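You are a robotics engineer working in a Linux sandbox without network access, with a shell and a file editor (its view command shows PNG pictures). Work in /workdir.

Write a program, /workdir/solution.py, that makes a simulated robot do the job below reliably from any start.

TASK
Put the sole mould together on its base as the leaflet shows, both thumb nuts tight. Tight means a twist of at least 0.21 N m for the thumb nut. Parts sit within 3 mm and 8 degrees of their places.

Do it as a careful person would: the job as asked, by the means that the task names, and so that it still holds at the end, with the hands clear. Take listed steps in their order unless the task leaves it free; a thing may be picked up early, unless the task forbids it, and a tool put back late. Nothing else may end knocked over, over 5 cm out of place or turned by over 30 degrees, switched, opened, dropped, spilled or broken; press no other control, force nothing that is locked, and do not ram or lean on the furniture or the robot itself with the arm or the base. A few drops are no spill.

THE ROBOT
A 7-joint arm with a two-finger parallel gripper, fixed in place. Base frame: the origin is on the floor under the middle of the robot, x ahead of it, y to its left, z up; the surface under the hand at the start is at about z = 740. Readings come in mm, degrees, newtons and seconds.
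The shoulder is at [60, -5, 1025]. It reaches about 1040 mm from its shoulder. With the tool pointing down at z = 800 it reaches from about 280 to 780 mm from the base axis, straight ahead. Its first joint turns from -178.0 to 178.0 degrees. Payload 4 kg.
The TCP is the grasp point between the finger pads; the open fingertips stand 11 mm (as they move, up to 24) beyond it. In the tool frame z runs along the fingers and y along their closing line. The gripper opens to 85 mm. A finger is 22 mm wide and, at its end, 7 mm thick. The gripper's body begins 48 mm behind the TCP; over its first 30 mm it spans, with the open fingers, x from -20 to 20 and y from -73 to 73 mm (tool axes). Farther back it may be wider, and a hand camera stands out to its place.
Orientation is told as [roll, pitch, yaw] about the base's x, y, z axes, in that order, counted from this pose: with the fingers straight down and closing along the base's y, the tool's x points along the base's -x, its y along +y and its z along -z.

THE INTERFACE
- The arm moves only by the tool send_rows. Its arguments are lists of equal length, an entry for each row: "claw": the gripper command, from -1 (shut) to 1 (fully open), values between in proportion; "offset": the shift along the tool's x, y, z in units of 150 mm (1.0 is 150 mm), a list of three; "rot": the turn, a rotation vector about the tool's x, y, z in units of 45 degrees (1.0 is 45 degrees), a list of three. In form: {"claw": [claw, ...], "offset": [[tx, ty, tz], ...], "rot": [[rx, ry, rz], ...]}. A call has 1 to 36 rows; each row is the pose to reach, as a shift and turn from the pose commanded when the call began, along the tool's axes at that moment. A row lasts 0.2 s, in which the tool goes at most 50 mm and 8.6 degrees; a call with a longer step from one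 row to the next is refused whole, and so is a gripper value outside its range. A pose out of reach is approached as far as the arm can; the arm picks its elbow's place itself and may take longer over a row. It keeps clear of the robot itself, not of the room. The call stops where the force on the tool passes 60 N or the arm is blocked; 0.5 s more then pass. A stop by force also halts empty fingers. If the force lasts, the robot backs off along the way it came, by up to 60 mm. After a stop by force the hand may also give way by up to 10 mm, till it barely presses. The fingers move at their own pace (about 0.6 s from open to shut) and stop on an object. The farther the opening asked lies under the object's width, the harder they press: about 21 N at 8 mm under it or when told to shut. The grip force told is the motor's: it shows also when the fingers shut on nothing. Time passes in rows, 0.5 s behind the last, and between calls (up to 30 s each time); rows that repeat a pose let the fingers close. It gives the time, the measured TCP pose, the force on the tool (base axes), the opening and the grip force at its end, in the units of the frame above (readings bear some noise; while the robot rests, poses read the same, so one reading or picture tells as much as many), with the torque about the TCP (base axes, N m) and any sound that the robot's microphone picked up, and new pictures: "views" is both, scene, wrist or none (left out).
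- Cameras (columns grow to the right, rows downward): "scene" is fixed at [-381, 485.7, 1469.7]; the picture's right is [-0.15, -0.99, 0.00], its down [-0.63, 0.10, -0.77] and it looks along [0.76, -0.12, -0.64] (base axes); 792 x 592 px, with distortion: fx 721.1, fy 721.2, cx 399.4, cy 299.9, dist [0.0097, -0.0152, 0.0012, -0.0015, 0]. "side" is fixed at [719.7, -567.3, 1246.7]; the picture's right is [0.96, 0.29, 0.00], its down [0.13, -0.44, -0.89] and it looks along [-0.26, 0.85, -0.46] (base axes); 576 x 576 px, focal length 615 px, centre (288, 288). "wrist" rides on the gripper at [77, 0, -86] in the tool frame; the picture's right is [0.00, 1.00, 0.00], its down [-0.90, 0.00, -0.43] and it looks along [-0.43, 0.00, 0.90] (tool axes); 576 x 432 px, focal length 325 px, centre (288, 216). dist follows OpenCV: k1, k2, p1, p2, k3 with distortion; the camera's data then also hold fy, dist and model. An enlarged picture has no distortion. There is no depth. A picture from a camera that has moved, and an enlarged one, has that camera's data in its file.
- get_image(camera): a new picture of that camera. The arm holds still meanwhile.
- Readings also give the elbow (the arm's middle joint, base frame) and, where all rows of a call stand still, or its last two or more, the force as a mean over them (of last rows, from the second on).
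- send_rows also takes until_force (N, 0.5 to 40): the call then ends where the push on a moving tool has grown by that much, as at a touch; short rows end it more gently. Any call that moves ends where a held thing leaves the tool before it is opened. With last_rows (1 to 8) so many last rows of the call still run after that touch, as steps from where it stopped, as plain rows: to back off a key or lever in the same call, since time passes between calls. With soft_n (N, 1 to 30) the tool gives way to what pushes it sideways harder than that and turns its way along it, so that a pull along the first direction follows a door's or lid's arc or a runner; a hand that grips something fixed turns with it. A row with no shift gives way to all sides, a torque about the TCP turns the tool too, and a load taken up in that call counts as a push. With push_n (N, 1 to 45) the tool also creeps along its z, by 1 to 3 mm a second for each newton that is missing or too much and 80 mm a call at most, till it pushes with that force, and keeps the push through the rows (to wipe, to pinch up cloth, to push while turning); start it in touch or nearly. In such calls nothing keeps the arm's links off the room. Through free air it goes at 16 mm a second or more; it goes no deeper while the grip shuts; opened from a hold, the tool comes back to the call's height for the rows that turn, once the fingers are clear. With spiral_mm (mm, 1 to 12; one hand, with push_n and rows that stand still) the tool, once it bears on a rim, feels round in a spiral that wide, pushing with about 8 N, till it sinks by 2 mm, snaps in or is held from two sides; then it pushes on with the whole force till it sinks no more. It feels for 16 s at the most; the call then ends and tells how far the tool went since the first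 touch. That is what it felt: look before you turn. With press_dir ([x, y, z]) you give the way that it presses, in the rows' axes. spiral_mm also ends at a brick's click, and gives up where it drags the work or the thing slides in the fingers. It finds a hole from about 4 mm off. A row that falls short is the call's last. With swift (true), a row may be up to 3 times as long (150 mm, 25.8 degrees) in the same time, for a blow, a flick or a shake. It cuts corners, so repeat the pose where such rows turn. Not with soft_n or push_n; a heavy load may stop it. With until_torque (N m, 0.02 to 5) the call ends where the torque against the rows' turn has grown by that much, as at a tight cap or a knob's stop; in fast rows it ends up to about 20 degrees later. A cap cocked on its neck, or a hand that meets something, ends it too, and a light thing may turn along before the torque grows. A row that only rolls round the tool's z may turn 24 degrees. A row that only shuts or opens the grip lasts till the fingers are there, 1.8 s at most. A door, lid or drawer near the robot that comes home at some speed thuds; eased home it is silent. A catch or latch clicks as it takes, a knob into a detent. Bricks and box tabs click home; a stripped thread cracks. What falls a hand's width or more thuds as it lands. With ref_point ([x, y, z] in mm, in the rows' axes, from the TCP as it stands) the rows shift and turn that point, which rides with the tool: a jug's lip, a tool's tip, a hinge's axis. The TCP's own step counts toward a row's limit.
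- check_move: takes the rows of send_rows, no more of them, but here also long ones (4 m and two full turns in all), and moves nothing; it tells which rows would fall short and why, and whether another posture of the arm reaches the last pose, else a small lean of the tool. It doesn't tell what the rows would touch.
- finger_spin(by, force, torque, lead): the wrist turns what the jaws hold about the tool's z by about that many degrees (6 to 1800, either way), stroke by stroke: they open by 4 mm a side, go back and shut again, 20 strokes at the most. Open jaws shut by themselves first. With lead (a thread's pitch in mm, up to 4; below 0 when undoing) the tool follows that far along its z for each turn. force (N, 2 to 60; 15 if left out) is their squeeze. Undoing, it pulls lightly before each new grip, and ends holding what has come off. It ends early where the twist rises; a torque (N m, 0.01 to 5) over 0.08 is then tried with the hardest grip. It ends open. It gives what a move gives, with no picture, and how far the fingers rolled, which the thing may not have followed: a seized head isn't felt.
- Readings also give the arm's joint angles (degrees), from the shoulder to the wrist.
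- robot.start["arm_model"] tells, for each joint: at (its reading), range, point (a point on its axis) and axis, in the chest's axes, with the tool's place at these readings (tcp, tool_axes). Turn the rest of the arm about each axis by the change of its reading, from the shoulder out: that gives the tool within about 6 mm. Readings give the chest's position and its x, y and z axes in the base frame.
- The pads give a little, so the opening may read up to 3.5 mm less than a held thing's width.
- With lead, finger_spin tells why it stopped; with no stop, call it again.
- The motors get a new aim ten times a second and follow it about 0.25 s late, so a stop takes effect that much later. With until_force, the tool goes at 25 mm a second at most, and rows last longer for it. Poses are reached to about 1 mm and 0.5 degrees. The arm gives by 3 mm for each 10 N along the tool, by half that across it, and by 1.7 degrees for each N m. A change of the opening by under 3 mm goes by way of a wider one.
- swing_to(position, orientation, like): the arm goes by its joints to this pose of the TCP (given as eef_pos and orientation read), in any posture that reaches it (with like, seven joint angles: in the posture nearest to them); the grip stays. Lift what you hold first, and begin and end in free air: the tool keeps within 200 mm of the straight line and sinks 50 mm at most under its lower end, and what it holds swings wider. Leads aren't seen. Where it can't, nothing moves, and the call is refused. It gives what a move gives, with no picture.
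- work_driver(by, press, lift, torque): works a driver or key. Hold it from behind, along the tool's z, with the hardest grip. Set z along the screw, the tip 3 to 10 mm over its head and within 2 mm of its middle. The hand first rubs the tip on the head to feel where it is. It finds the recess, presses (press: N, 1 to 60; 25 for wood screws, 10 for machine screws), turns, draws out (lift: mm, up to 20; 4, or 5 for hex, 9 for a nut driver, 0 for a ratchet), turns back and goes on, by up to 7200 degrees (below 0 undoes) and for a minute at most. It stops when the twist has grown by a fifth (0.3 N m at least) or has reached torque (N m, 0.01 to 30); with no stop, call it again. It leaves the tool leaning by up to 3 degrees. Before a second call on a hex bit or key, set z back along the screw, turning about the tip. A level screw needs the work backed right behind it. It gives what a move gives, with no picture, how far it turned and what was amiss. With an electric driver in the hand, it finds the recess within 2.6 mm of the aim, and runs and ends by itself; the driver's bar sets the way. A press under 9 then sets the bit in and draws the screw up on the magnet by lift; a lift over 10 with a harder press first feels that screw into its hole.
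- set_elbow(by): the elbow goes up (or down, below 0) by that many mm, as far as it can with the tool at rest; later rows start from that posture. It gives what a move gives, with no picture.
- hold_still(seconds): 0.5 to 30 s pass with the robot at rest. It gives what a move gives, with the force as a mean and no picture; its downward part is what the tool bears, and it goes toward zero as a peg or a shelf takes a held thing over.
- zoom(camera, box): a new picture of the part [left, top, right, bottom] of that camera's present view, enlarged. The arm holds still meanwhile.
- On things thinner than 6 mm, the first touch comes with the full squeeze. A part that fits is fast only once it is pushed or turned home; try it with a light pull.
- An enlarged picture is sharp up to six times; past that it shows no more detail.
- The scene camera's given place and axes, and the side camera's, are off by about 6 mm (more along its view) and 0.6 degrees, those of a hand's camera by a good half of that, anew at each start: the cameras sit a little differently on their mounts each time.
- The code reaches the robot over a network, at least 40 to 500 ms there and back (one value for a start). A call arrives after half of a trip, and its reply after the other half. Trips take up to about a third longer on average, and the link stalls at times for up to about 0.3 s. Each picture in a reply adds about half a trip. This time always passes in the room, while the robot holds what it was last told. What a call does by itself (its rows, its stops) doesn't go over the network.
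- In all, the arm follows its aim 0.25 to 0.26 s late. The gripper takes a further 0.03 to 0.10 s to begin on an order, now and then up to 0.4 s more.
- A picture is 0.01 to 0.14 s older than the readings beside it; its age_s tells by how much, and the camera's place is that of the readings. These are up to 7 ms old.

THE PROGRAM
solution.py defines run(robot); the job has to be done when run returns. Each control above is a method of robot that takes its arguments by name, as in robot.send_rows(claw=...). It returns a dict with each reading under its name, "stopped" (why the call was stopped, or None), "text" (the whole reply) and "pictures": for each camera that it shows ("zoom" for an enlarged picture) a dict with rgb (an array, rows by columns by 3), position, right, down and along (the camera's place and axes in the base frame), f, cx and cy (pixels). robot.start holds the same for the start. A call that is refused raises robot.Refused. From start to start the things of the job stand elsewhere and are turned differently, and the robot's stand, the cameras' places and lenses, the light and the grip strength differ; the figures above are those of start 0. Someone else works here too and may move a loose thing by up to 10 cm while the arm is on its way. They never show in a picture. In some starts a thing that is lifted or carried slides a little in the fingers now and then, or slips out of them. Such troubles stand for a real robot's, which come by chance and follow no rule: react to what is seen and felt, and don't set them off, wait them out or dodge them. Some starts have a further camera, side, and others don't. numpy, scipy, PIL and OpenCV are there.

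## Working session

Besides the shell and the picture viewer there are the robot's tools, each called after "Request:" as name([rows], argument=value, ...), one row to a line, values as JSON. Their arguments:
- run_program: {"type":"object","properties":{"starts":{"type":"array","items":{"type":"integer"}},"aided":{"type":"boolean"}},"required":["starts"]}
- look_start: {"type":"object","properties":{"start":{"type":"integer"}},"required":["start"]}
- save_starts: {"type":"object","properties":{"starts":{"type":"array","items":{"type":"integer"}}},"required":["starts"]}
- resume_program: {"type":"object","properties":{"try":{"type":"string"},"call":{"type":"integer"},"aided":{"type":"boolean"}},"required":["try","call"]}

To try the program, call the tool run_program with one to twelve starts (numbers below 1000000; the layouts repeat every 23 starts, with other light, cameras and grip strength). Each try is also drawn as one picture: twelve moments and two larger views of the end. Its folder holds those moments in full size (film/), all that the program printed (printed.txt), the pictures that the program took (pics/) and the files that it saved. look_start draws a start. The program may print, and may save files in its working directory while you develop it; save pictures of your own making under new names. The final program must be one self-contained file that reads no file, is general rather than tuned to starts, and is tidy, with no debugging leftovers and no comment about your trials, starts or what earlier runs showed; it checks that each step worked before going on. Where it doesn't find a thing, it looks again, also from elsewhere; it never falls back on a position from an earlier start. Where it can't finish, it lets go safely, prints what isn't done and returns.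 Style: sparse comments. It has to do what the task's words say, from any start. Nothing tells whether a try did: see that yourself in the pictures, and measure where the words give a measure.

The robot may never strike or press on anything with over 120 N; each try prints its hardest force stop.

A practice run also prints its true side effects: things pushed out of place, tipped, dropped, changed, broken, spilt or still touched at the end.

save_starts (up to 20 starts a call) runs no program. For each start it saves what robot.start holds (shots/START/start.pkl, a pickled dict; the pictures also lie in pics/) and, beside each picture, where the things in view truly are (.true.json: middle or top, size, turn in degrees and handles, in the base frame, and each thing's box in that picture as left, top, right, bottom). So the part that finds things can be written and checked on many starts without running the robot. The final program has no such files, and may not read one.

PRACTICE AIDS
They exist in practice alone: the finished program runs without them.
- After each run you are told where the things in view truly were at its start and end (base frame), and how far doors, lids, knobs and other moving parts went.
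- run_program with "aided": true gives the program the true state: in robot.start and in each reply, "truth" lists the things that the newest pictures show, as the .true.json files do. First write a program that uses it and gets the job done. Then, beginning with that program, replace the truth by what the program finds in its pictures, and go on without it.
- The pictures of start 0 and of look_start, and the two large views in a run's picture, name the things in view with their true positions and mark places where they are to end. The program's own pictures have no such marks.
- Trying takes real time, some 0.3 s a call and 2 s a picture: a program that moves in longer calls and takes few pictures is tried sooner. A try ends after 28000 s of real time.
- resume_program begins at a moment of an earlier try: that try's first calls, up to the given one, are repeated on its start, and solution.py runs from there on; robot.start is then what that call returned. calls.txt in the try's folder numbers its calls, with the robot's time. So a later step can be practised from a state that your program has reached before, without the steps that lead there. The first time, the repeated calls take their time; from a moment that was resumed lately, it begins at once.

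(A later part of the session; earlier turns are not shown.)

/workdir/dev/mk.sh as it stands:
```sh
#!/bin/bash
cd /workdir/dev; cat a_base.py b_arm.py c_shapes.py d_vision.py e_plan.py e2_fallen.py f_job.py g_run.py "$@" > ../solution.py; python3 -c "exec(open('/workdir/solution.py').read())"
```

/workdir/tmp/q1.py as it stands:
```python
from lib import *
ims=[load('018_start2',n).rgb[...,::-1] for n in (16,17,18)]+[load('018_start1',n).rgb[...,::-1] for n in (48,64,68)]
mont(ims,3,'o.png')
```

```bash
cd /workdir/dev; cat e11.py q1.py; cat e2_fallen.py
```

```text
class Dropping(Counting):
    pending = False
    def __init__(self, robot):
        Counting.__init__(self, robot); self.rng = np.random.default_rng(int(abs(robot.start['eef_pos'][0]) * 10) + SEED)
        self.steps = set(self.rng.choice(CHOICE, COUNT, replace=False).tolist()); log('drops at', sorted(self.steps))
    def send_rows(self, **k):
        send = Counting.__getattr__(self, 'send_rows')
        if Dropping.pending and len(k['claw']) > 9:
            Dropping.pending = False; self.steps.discard(STEP[0])
            r = min(int(self.rng.integers(7, 17)), len(k['claw'])); w = min(1, (Dropping.width + 14) / 42.5 - 1)
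            a = send(claw=k['claw'][:r - 2] + [w] * 2, offset=k['offset'][:r], rot=k['rot'][:r], views='none')
            log('   DROP', a['eef_pos'])
            return send(claw=[-1] * 3, offset=[[0, 0, 0]] * 3, rot=[[0, 0, 0]] * 3, views='none')
        return send(**k)
_take = Job.take
def take(self, thing, seat):
    out = _take(self, thing, seat)
    Dropping.pending = STEP[0] in self.robot.steps; Dropping.width = self.arm.width
    return out
Job.take = take
_admit = Job.admit
def admit(self, shape, pose):
    _admit(self, shape, pose); t = self.things[-1]
    log('   admit', shape.name, apply(t.pose, shape.middle), 'slant', round(slant(t.pose)), 'fallen', t.fallen)
Job.admit = admit
_run = run
def run(robot):
    try:
        _run(Dropping(robot))
    except SystemError as e:
        print('CAP', e)
    print('end', round(time.time() - T0))
SEED, COUNT, CHOICE = 1, 5, list(range(18))
def _assemble(self):
    for shape, host, offset in STEPS:
        self.note('step', shape)
        thing = self.insist(self.put_in, shape, self.of(host, False)[0], raised(offset, THREAD * (shape is NUT)))
        if shape is NUT:
            self.insist(self.tighten, thing, 0.2)
Job.assemble = _assemble
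# ---------------------------------------------------------------- fallen parts

# What counts as left to do, in quarter turns, for a flat part that is let go leaning and tips over by itself.
TIPPING = 0.6


@lru_cache(None)
def attitudes(shape):
    """The ways that a part may come to lie, about its middle."""
    big, found = shape.size > 60, []
    for tilt in (0, 8, 16, 24, 90, 180) if big else np.arange(0, 181, 22.5):
        ring = 1 if tilt % 180 == 0 else 8 if big else int(16 * np.sin(np.radians(tilt)))
        for about in np.arange(ring if shape.turns else 1) * 360 / ring:
            for yaw in np.arange(0, 360 / max(shape.turns, 1) if shape.turns or ring > 1 else 1, 5 if big else 15):
                found.append(turn(z=yaw) @ turn(y=tilt) @ turn(z=about) @ shift(*-shape.middle))
    return found


def flipped(shape, T, x=180, y=0, z=0):
    return T @ shift(*shape.middle) @ turn(x, y, z) @ shift(*-shape.middle)


def unlike(shape, A, B):
    """How far apart two poses put the part's points."""
    points = shape.corners[::7] if shape.turns else shape.middle + np.outer([-1, 1], UP) * shape.size
    return norm(apply(A, points) - apply(B, points)).max()


class Silhouette(View):
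    """A view cut down to one colour, in which a shiny part shows its outline alone."""
    tolerance = 1.5

    def __init__(self, view, colour, things):
        self.__dict__.update(view.__dict__)
        base = things[0]
        self.skin, plate = view.colour(colour), view.hidden([base]) > view.hidden()
        if colour == 'black':
            self.skin[(view.chroma[..., 2] < view.light[2] - 0.9) & (view.hidden() == 0)] = 1
        elif colour == 'grey':
            # Steel that doesn't lie level mirrors the table and looks dark.
            self.skin[(view.chroma[..., 2] < view.light[2] - 0.62) & (view.hidden(things) == 0)] = 1
        bare = view.chroma[plate & (view.colour('navy') > 0)]
        if len(bare) > 100:
            self.skin[plate & (norm((view.chroma - np.median(bare, axis=0)) * [2, 2, 1]) < 0.33)] = 0
        self.explained = view.hidden([t for t in things if t.shape.colour == colour])
        if colour in PRINTS:
            cv2.fillPoly(self.explained, [view.project(apply(base.pose, lifted(PRINTS[colour], PLATE))).astype(np.int32)], 1)
        self.glow = cv2.GaussianBlur(self.skin, (0, 0), 1.2)[..., None].repeat(3, 2) + 1

    def body(self, shape, T):
        mask = np.zeros_like(self.hand)
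        for prism in shape.prisms:
            cv2.fillConvexPoly(mask, cv2.convexHull(self.project(apply(T, prism.corners)).astype(np.int32)), 1)
        return mask

    def edges(self, shape, T, hidden, floor=0):
        edges, seen = super().edges(shape, T, hidden, floor)
        inside = cv2.erode(self.body(shape, T), np.ones((5, 5)))
        return edges[sample(inside, self.project(apply(T, edges[:, :3]))) == 0], seen

    def overlap(self, shape, T, hidden):
        """The colour well inside the outline, less that just outside it."""
        body, scale = self.body(shape, T), self.f / norm(T[:3, 3] - self.eye)
        depth = (cv2.distanceTransform(body, cv2.DIST_L2, 3) - cv2.distanceTransform(1 - body, cv2.DIST_L2, 3)) / scale
        inner, outer = (self.skin[zone & (hidden == 0)] for zone in (depth > 2.5, abs(depth + 3.5) < 1.5))
        return inner.mean() * (1 - outer.mean()) if len(inner) and len(outer) else 0.0


class Search:
    """Looks in several views for a part that may lie in any way."""

    def __init__(self, views, shape, things, relief):
        self.views, self.shape, self.things, self.relief = views, shape, things, relief
        self.outlines = [Silhouette(view, shape.colour, things) for view in views]
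        inside = shape.middle + 0.8 * (shape.surface - shape.middle) if shape.size < 60 else lifted(shape.skin, shape.middle[2])
        self.inside = np.random.default_rng(0).permutation(inside)

    def suspects(self, tries):
        """Groups of places where the part's middle may be, first those whose colour nothing else explains."""
        shape, relief = self.shape, self.relief
        cell = np.clip(shape.size / 8, 2, 6)
        steps = np.arange(10, 430, cell).astype(int)
        column, row, z = (a.ravel() for a in np.meshgrid(steps, steps, relief.table + np.arange(2, 80, cell)))
        highest = cv2.dilate(relief.heights, np.ones((int(shape.size) * 2,) * 2))
        keep = (z > relief.solid[row, column] + 1) & (z < highest[row, column] + min(shape.size, 30))
        places = np.c_[relief.low + np.c_[column, row], z][keep]
        places = places[relief.outside(places) < 15]
        seen, tinted, fresh = np.zeros((3, len(places)))
        for view in self.outlines:
            uv = view.project(places)
            visible = sample(view.skyline(self.things), uv, 9999) < places[:, 2]
            solid = cv2.morphologyEx(cv2.morphologyEx(view.skin, cv2.MORPH_OPEN, np.ones((3, 3))), cv2.MORPH_CLOSE, np.ones((13, 13)))
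            colour = visible * sample(solid, uv)
            seen, tinted, fresh = seen + visible, tinted + colour, fresh + colour * (sample(view.explained, uv) == 0)
        keep = (tinted > 1.5) & (tinted > 0.6 * seen)
        places, weights = places[keep], (0.02 + (fresh[keep] / seen[keep]) ** 2) * (tinted[keep] / seen[keep]) ** 3
        for _ in range(tries):
            if not len(places):
                return
            probes = places[::1 + len(places) // 400]
            heaps = np.array([weights[group].sum() for group in cKDTree(places).query_ball_point(probes, 0.7 * shape.size)])
            heaps *= (heaps * cell ** 3 > 0.004 * shape.size ** 3) / (1 + norm(probes[:, :2] - relief.low - 220) / 100)
            if not heaps.any():
                return
            near = norm(places - probes[heaps.argmax()]) < max(30, shape.size)
            yield places[near]
            places, weights = places[~near], weights[~near]

    def rough_poses(self, places):
        """The poses round these places that agree best with the edges and colours of the views."""
        shape, centre, sights, scored, best = self.shape, places.mean(0), [], [], []
        for view, outline in zip(self.views, self.outlines):
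            uv, scale = view.project(centre), view.f / norm(centre - view.eye)
            if (uv > 10).all() and (uv < view.size - 10).all():
                seen, stride = 1 - view.hidden().astype(np.float32), np.array([1, view.size[0]])
                maps = edge_maps(170 * view.glow ** 0.25, seen, 1 + 2 * int(np.clip(shape.size / 14, 1.5, 4) * scale))
                sights.append((view, uv, stride, view.project(places).astype(int) @ stride, maps, np.maximum(outline.skin, 0.6 * (1 - seen))))
        for attitude in attitudes(shape) if sights else ():
            T = shift(*centre) @ attitude
            inside = apply(T, self.inside[:16])
            tint = np.mean([skin.take(at[:, None] + np.round(view.project(inside) - uv).astype(int) @ stride, mode='clip').mean(1)
                            for view, uv, stride, at, _, skin in sights], axis=0)
            keep, score = np.argsort(-tint)[:150], 0
            if tint[keep[0]] < 0.5:
                continue
            for view, uv, stride, at, maps, _ in sights:
                edges = np.vstack([prism.edges(apply(inv(T), view.eye)) for prism in shape.prisms])
                edges = edges[::1 + len(edges) // 50]
                points = view.project(apply(T, edges[:, :3]))
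                along = view.project(apply(T, edges[:, :3] + 0.1 * edges[:, 3:6])) - points
                bins = np.round(np.arctan2(along[:, 1], along[:, 0]) * 12 / np.pi + 6).astype(int) % 12
                offsets = bins * maps[0].size + np.round(points - uv).astype(int) @ stride
                score = score + maps.take(at[keep, None] + offsets, mode='clip').mean(1) / len(sights)
            score *= 0.3 + 0.7 * np.minimum(tint[keep] / 0.85, 1)
            scored.append((score.max(), shift(*places[keep[score.argmax()]]) @ attitude))
        for score, T in sorted(scored, key=lambda s: -s[0])[:200]:
            if len(best) < 8 and score > 0.25 and all(unlike(shape, T, other) > 0.3 * shape.size for other in best):
                best.append(T)
        return best

    def fit(self, guess, span=4):
        """A fit in all views and axes. Its merit is low unless it has the part's colour and rests on something."""
        shape, relief = self.shape, self.relief
        shiny = shape in (PIN, PLUG, BUSH, NUT) and 30 < slant(guess) < 150
        lying = shiny and abs(slant(guess) - 90) < 0.5
        top = apply(guess, shape.corners)[:, 2].max()
        first, *more = [(view, view.hidden(self.things, top)) for view in (self.outlines if shiny else self.views)]
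        for span in (span, span / 2, 2):
            fit = Fit(first[0], shape, guess, FREE * [1, 1, 1, 0.5, 1e-4 if lying else 1, 1], first[1], span, more=more)
            guess = fit.pose
            if fit.support < 0.3:
                break
        fit.merit = 0.0
        known = [apply(t.pose, shape.middle) for t in self.things if t.shape is shape]
        if len(fit.matches) < 2 or any(norm(apply(guess, shape.middle) - middle) < 7 for middle in known):
            return fit
        if shiny:
            overlap = np.mean([m.view.overlap(shape, guess, m.view.hidden(self.things, top)) for m in fit.matches])
            fit.support = (0.4 * fit.support + 0.6 * overlap) * (1 if lying else 0.92)
        points = apply(guess, shape.surface)
        sunk = np.percentile(relief.under(points, relief.solid) - points[:, 2], 98)
        afloat = (points[:, 2] - relief.under(points, relief.wide)).min()
        shown = np.hstack([sample(np.dstack([1 - view.hand, view.skin, view.skin > view.explained]).astype(np.float32),
                                  view.project(apply(guess, self.inside))).T for view in self.outlines]).sum(1) + 1e-9
        fit.merit = (fit.support * np.clip(1.3 - max(sunk, afloat) / 8, 0, 1) * min(0.2 + 1.1 * shown[1] / shown[0], 1)
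                     * min(0.8 + 0.3 * shown[2] / shown[1], 1))
        return fit

    def turned(self, guess):
        """Fits of a pose and of those that are half a turn from it."""
        halves = 180 * np.eye(3)[:3 if self.shape.turns else 1]
        return [self.fit(T) for T in (guess, *(flipped(self.shape, guess, *half) for half in halves))]

    def best(self, tries=8):
        """The best fit at each place where the part may be, the surest first."""
        shape, best = self.shape, []
        for places in self.suspects(tries):
            fits = [self.fit(T, max(4, shape.size / 7)) for T in self.rough_poses(places)]
            for T in [fit.pose for fit in sorted(fits, key=lambda f: -f.support)[:1] if fit.support > 0.45]:
                best.append(max(fits + self.turned(T), key=lambda f: f.merit))
            if best and best[-1].merit > 0.82:
                break
        return sorted(best, key=lambda f: -f.merit)


def rests(shape):
    """The ways to lay a part on the table, each with the quarter turns that are left till it is upright."""
    sides, leaning = [90, -90], []
    if shape.turns:
        hull = Prism(cv2.convexHull(shape.face.outline.astype(np.float32))[:, 0].astype(float), 0, 1)
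        broad = norm(np.roll(hull.outline, -1, 0) - hull.outline) > 30
        sides = [a for a in np.degrees(np.arctan2(*hull.walls[broad].T[::-1]))
                 if any(abs(np.cos(np.radians(a - grip[2]))) < 0.2 for grip in shape.grips)] + [85] * (shape is TOE)
    if shape in INSERTS:
        leaning = [R for R in (turn(y=57) @ turn(z=a) for a in range(0, 360, 20)) if apply(R, shape.corners - shape.middle)[:, 2].min() < -18.5]
    elif shape in FRAMES:
        leaning = [turn(y=44) @ turn(z=a) for a in (90, -90)]
    ways = [(0, np.eye(4)), (0 if shape in REVERSIBLE else 2, turn(x=180)), *[(1, turn(y=90) @ turn(z=-a)) for a in sides],
            *[(TIPPING, R) for R in leaning]]
    return [(left, shift(*-apply(R, shape.middle)[:2], -apply(R, shape.corners)[:, 2].min()) @ R) for left, R in ways]


def pinches(shape):
    """Frames on a part whose y the fingers can close along: with the width, the points touched and how unsure that is."""
    for x, y, direction, width, tip in shape.grips[:2 if shape.turns else 1]:
        prism = min(shape.prisms, key=lambda p: abs(np.clip(tip + 5, p.low, p.high) - tip - 5))
        heights = np.arange(prism.low + 0.5, prism.high)
        upright = np.outer(heights - heights.mean(), UP)
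        yield flat(x, y, heights.mean(), direction + 90), width, upright, 0
    if shape is not LID:
        yield shift(*shape.middle) @ turn(x=90), shape.height, np.insert(disc(3)[::6], 1, 0, axis=1), 0 if shape.turns else 2
    for direction, offset in product(range(0, 180, 15), range(-40, 41, 20)) if shape.turns and shape is not LID else ():
        frame = flat(*shape.middle, direction) @ shift(offset)
        rim = apply(inv(frame), lifted(shape.face.rim[0], 0))
        sides = rim[abs(rim[:, 0]) < 9, 1]
        if abs(offset) < shape.size / 2 and len(sides) and 10 < np.ptp(sides) < 58:
            yield frame @ shift(y=(sides.min() + sides.max()) / 2), np.ptp(sides), upright, 4 + abs(offset) / 20


def strain_of_tilt(R, meant_to_lean=False):
    """How awkward it is for the hand to work on the table in this attitude."""
    tilt = np.degrees(np.arctan2(R[2, 0], -R[2, 2]))
    lean = 0 if meant_to_lean else abs(np.degrees(np.arcsin(np.clip(R[2, 1], -1, 1))))
    return max(tilt / 30, -tilt / 20) + lean / 6 + BARRED * (not -42 < tilt < 59 or lean > 24)


class Regrip:
    """How to take a fallen or hemmed-in part so that it can be laid down as nearly upright as may be.

    The first relief is with the part and the second without it. The hand may lean less than the part, which
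    then rights itself between the fingers.
    """

    def __init__(self, shape, pose, source, others):
        self.cost, lowest = np.inf, apply(pose, shape.corners)[:, 2].min()
        tips = np.array([(x, 0, z) for x in np.arange(-24, 25, 1.5) for z in np.arange(-20, 36, 1.0)])
        options = sorted(self.options(shape, pose), key=lambda option: option[0])
        # The fingertips ride up over a slim round part unless they reach well past its axis.
        pad = 10 if shape in (PIN, PLUG) else 12
        for awkward, left, rest, width, patch, hand, skewed in options[:1500]:
            if awkward + 1 > min(self.cost, BARRED):
                break
            corners = np.array([(x, s * (width / 2 + y), 0) for x in (-11, 0, 11) for y in (2, 7, 11.5) for s in (-1, 1)])
            points = apply(pose @ skewed, (tips[:, None] + corners).reshape(-1, 3))
            below, beside = ((points[:, 2] - others.under(points, heights)).reshape(len(tips), -1).min(1) for heights in (others.near, others.wide))
            below = np.minimum(below, points[:, 2].reshape(len(tips), -1).min(1) - lowest)
            after = apply(rest @ hand, tips)[:, 2] + (corners @ (rest @ hand)[2, :3]).min() + 2 * (shape is WASHER)
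            touched = patch - tips[:, None]
            touched = np.clip(np.minimum(11 - abs(touched[..., 0]), pad - abs(touched[..., 2] + 12)) / 1.5, 0, 1).sum(1)
            loss = 8 / (touched + 0.01) + norm(tips - [0, 0, 6]) / 25 + 1 / np.clip(np.minimum(below, after), 0.01, 4) + 0.7 * (beside < 0.3)
            for i in {np.argmin(loss + BARRED * ((below < floor) | (after < 1))) for floor in (0.8, 5)}:
                depth = shift(*tips[i] - [0, 0, tip_reach(width)])
                if awkward + loss[i] < self.cost and touched[i] >= 2:
                    cost, gap = min((source.cost(pose @ skewed @ depth, width + gap) + 6 / gap, gap) for gap in (18, 8))
                    if awkward + loss[i] + cost < self.cost:
                        self.cost, self.left, self.rest = awkward + loss[i] + cost, left, rest
                        self.reach, self.grip, self.width, self.opening = skewed @ depth, hand @ depth, width, width + gap

    @staticmethod
    def options(shape, pose):
        """The hand's attitudes on the part that suit both taking it and laying it down."""
        spins, ways = [turn()] if shape.turns else headings(shape), rests(shape)
        for (frame, width, patch, unsure), angle, roll in product(pinches(shape), range(0, 360, 5), (0, 180)):
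            hand = frame @ turn(y=angle) @ turn(z=roll)
            placings = [(12 * left + strain_of_tilt(rest @ hand, left == TIPPING), left, rest) for left, rest in ways
                        if (width == shape.height if left == TIPPING else unsure < 4 or left != 1)]
            placing, left, rest = min(placings, key=lambda option: option[0])
            for spin in spins if placing < BARRED else ():
                T = pose @ spin @ hand
                lean = np.degrees(np.arctan2(T[2, 1], -T[2, 2]))
                for skew in {0, *np.clip(round(lean), [-10, -22], [10, 22])} if shape.turns and abs(lean) > 6 else (0,):
                    skewed = spin @ hand @ turn(x=skew)
                    awkward = unsure + placing + strain_of_tilt(pose @ skewed) + abs(skew) / 4
                    if awkward < BARRED and strain(pose @ skewed) < 1.3:
                        yield awkward, left, rest, width, apply(inv(hand) @ frame, patch), hand, skewed

    def pick(self, pose):
        return pose @ self.reach


def taper_lead(view, pose):
    """How much longer a lying pin's taper is at its top than at its foot; below 0 if it lies the other way round."""
    eye = apply(inv(pose), view.eye)
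    angles = np.arctan2(eye[1], eye[0]) + np.radians(np.arange(-45, 46, 5))
    arc, spreads = 4.4 * np.c_[np.cos(angles), np.sin(angles)], []
    for end in (1, PIN.height - 1):
        tone = sample(view.glow ** 0.3, view.project(apply(pose, [lifted(arc, end + z) for z in np.arange(-4.5, 4.5, 0.15)])))
        change = norm(tone[2:] - tone[:-2]).mean(1)
        change = np.maximum(change - 0.15 * change.max(), 1e-9)
        spreads.append(0.15 * change.sum() ** 2 / (change ** 2).sum())
    return spreads[1] - spreads[0]


def lettering(view, top):
    """The share of a plug's upper end that is taken up by dark strokes, as of its size number."""
    xy, uv = plan_view(view, top[:2] - 9, top[:2] + 9, 0.15, top[2])
    tone = np.log(sample(view.glow, uv)[..., :2].sum(2))
    brass = cv2.morphologyEx(sample(view.colour('brass'), uv), cv2.MORPH_CLOSE, np.ones((11, 11))) > 0.5
    depth = cv2.distanceTransform(np.pad(brass, 1).astype(np.uint8), cv2.DIST_L2, 3)[1:-1, 1:-1]
    middle = xy[depth > 0.9 * depth.max()].mean(0) if brass.any() else top[:2]
    return (cv2.morphologyEx(tone, cv2.MORPH_BLACKHAT, np.ones((11, 11)))[norm(xy - middle) < 3.8] > 0.5).mean()
```

```bash
cd /workdir/dev; cat e_plan.py
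```

```text
# ---------------------------------------------------------------- planning

TILTS = (0, 8, -8, 16, 24, -16, 32, 40, 48, 56)
LEANS = (0, 7, -7, 14, -14, 20, -20)
HAND_BLOCKS = [block((38, -45, 45, -62), (46, -46, 46, -200)), block((16, -18, 18, -70), (16, -18, 18, -100)) + [78, 0, 0],
               block((12, -18, 18, -95), (12, -18, 18, -125)) - [50, 0, 0], block((20, -48, 48, -145), (20, -48, 48, -170)) + [60, 0, 0]]
BARRED = 100
GROUND_LOW, GROUND_CELL = np.array([-1000.0, -1100.0]), 5.0


class Thing:
    """A part in the room; once mounted, its place is kept against its host."""

    def __init__(self, shape, place, host=None, fallen=False):
        self.shape, self.place, self.host, self.fallen = shape, place, host, fallen

    @property
    def pose(self):
        return self.host.pose @ self.place if self.host else self.place


@lru_cache(None)
def hand_points(opening):
    weights = [np.kron([1 - c, c], np.kron([1 - a, a], [1 - b, b]))
               for a in np.linspace(0, 1, 6) for b in (0, 0.5, 1) for c in (0, 0.1, 0.3, 0.6, 1)]
    y, tip = opening / 2, tip_reach(opening)
    knuckle = block((14, y + 10, y + 29, tip - 44), (16, y, y + 31, tip - 60))
    rib = block((7, y + 7, y + 12, tip - 7), (7, y + 7, y + 14, tip - 38))
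    blocks = [*finger_blocks(opening), *HAND_BLOCKS, *(b * [1, side, 1] for b in (knuckle, rib) for side in (1, -1))]
    return np.vstack([np.array(weights) @ corners for corners in blocks])


def layers(prism, T):
    """Flat polygons that make up a prism as it is seen from above."""
    if abs(T[2, 2]) < 0.5:
        corners = apply(T, prism.corners)
        return [lifted(cv2.convexHull(corners[:, :2].astype(np.float32))[:, 0], corners[:, 2].max())]
    return [apply(T, lifted(prism.outline, z)) for z in (prism.levels if slant(T) > 3 else [prism.high])]


def stamp(mask, polygons, low, cell, value=1):
    for polygon in polygons:
        cv2.fillPoly(mask, [np.round((polygon[:, :2] - low) * 8 / cell).astype(np.int32)], value, shift=3)
    return mask


class Relief:
    """The heights of the things round a place, and the grips that have failed. What isn't seen to be table may be a wall."""

    def __init__(self, things, centre, table, off_table, fumbles):
        self.low, self.table, self.off_table, self.fumbles = centre[:2] - 220, table, off_table, fumbles
        self.heights = np.full((440, 440), table, np.float32)
        for thing in (t for t in things if norm(t.pose[:2, 3] - centre[:2]) < 400):
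            axis = thing.pose[:3, 2]
            slope = axis[:2] / axis[2] if abs(axis[2]) >= 0.5 else np.zeros(2)
            for layer in (layer for prism in thing.shape.prisms for layer in layers(prism, thing.pose)):
                row, column = np.nonzero(stamp(np.zeros((440, 440), np.uint8), [layer], self.low, 1))
                top = layer[0, 2] - (np.c_[column, row] + self.low - layer[0, :2]) @ slope
                self.heights[row, column] = np.maximum(self.heights[row, column], top)
        self.near, self.wide = (cv2.dilate(self.heights, cv2.getStructuringElement(cv2.MORPH_ELLIPSE, (n, n))) for n in (3, 9))
        self.solid = cv2.erode(self.heights, cv2.getStructuringElement(cv2.MORPH_ELLIPSE, (9, 9)))

    def under(self, points, heights):
        column, row = np.clip(np.round(points[:, :2] - self.low).astype(int), 0, 439).T
        return heights[row, column]

    def outside(self, points):
        """How far the points are from what is known to be table."""
        return sample(self.off_table, (points[:, :2] - GROUND_LOW) / GROUND_CELL + 0.5)

    def cost(self, T, opening):
        """What it takes to put the tool there: BARRED or more if it can't be done."""
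        effort = max(strain(T), strain(raised(T, 70)))
        if effort > 1.15:
            return BARRED * effort
        points = apply(T, hand_points(round(opening)))
        near, wide = ((self.under(points, heights) - points[:, 2]).max() for heights in (self.near, self.wide))
        outside = self.outside(points)
        wall = np.max((outside > 5) * (self.table + 20 + 1.4 * outside - points[:, 2]))
        tried = sum(apart(T, F) < 30 and abs(T[:3, 1] @ F[:3, 1]) > 0.9 and T[:3, 2] @ F[:3, 2] > 0.97 for F in self.fumbles)
        return BARRED * (near > 0.3) + 0.6 * (wide > 0.3) + min(wall / 20, 2) + 0.3 * effort + 10 * max(effort - 0.9, 0) + 1.5 * tried ** 2


def headings(shape):
    return [turn(z=a) for a in range(0, 360, 360 // shape.turns if shape.turns else 15)]


def holds(shape, leans=(0,)):
    """The tool's poses on a part, with the width that it grips and how awkward each one is."""
    for tilt, lean, (rank, (x, y, direction, width, tip)) in product(TILTS, leans, enumerate(shape.grips)):
        height = (2 + abs(np.sin(np.radians(lean))) * (width / 2 + 6) if lean else tip) + 11 * abs(np.sin(np.radians(tilt)))
        for flip in (90, -90) if shape.turns == 1 else (90,):
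            fingers = flat(x, y, height, direction + flip) @ DOWN @ shift(0.18 * tilt) @ turn(x=lean) @ turn(y=tilt)
            yield fingers @ shift(z=-tip_reach(width)), width, 0.5 * rank + max(tilt / 16, -tilt / 7) + abs(lean) / 3


class Plan:
    """How to take a part from its pose to a seat or, with none given, just to lift it."""

    def __init__(self, shape, pose, source, seat=None, target=None):
        self.cost = np.inf
        for grip, width, awkward in holds(shape, LEANS if seat is None and shape in FRAMES else (0,)):
            if awkward >= self.cost:
                continue
            picks = [pose @ spin @ grip for spin in headings(shape)]
            shut = [source.cost(T, width + 5) if shape.drop else 0 for T in picks]
            cost, i, gap = min((max(source.cost(T, width + gap), shut[i]) + 3 / gap, i, gap)
                               for i, T in enumerate(picks) for gap in (16, 8))
            cost += awkward + (0 if seat is None else drop_off(shape, seat, inv(grip), width, target)[0])
            if cost < self.cost:
                self.cost, self.spin, self.grip, self.width, self.opening = cost, headings(shape)[i], grip, width, width + gap

    def pick(self, pose):
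        return pose @ self.spin @ self.grip


def drop_off(shape, seat, hold, width, relief):
    """The cost of putting a held part on the seat, the heading that is best for it and the room to open."""
    cost, i, gap = min((relief.cost(raised(seat @ spin @ inv(hold), shape.drop), width + gap - 6) + 2 / gap, i, gap)
                       for i, spin in enumerate(headings(shape)) for gap in (10, 4))
    return cost, seat @ headings(shape)[i], gap


def stroke(nut, relief):
    """The tool's first and last hold on a nut for one clockwise stroke, as a pose and an angle."""
    options = []
    for grip, width, awkward in holds(NUT):
        costs = [relief.cost(nut @ spin @ grip, width + 12) for spin in headings(NUT)]
        for first in range(24):
            for count in range(3, 13):
                worst = max(costs[first - k] for k in range(count + 1))
                options.append((worst + awkward + 12 / count, 15 * count, headings(NUT)[first] @ grip))
    return min(options, key=lambda option: option[0])


def vantage(target, distance, roll, tilt):
    """A pose of the tool from which its camera sees the target over the fingers."""
    camera = tool_pose(target, roll, tilt) @ CAMERA
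    camera[:3, 3] = target
    T = camera @ shift(0, 0.1 * distance, -distance) @ inv(CAMERA)
    for _ in range(30):
        if strain(T) > 0.85:
            T = shift(*polar(radius(T[:3, 3]) * 0.96 + 20, azimuth(T[:3, 3]), T[2, 3]) - T[:3, 3]) @ T
    return T
```

```bash
cd /workdir/dev; mkdir -p old10; cp [a-g]*_*.py old10/; sed -i 's/^SEED, COUNT, CHOICE = .*/SEED, COUNT, CHOICE = 7, 4, list(range(18))/' e11.py; ./mk.sh dbg.py q1.py e11.py; tail -1 ../solution.py
```

```text
SEED, COUNT, CHOICE = 7, 4, list(range(18))
```

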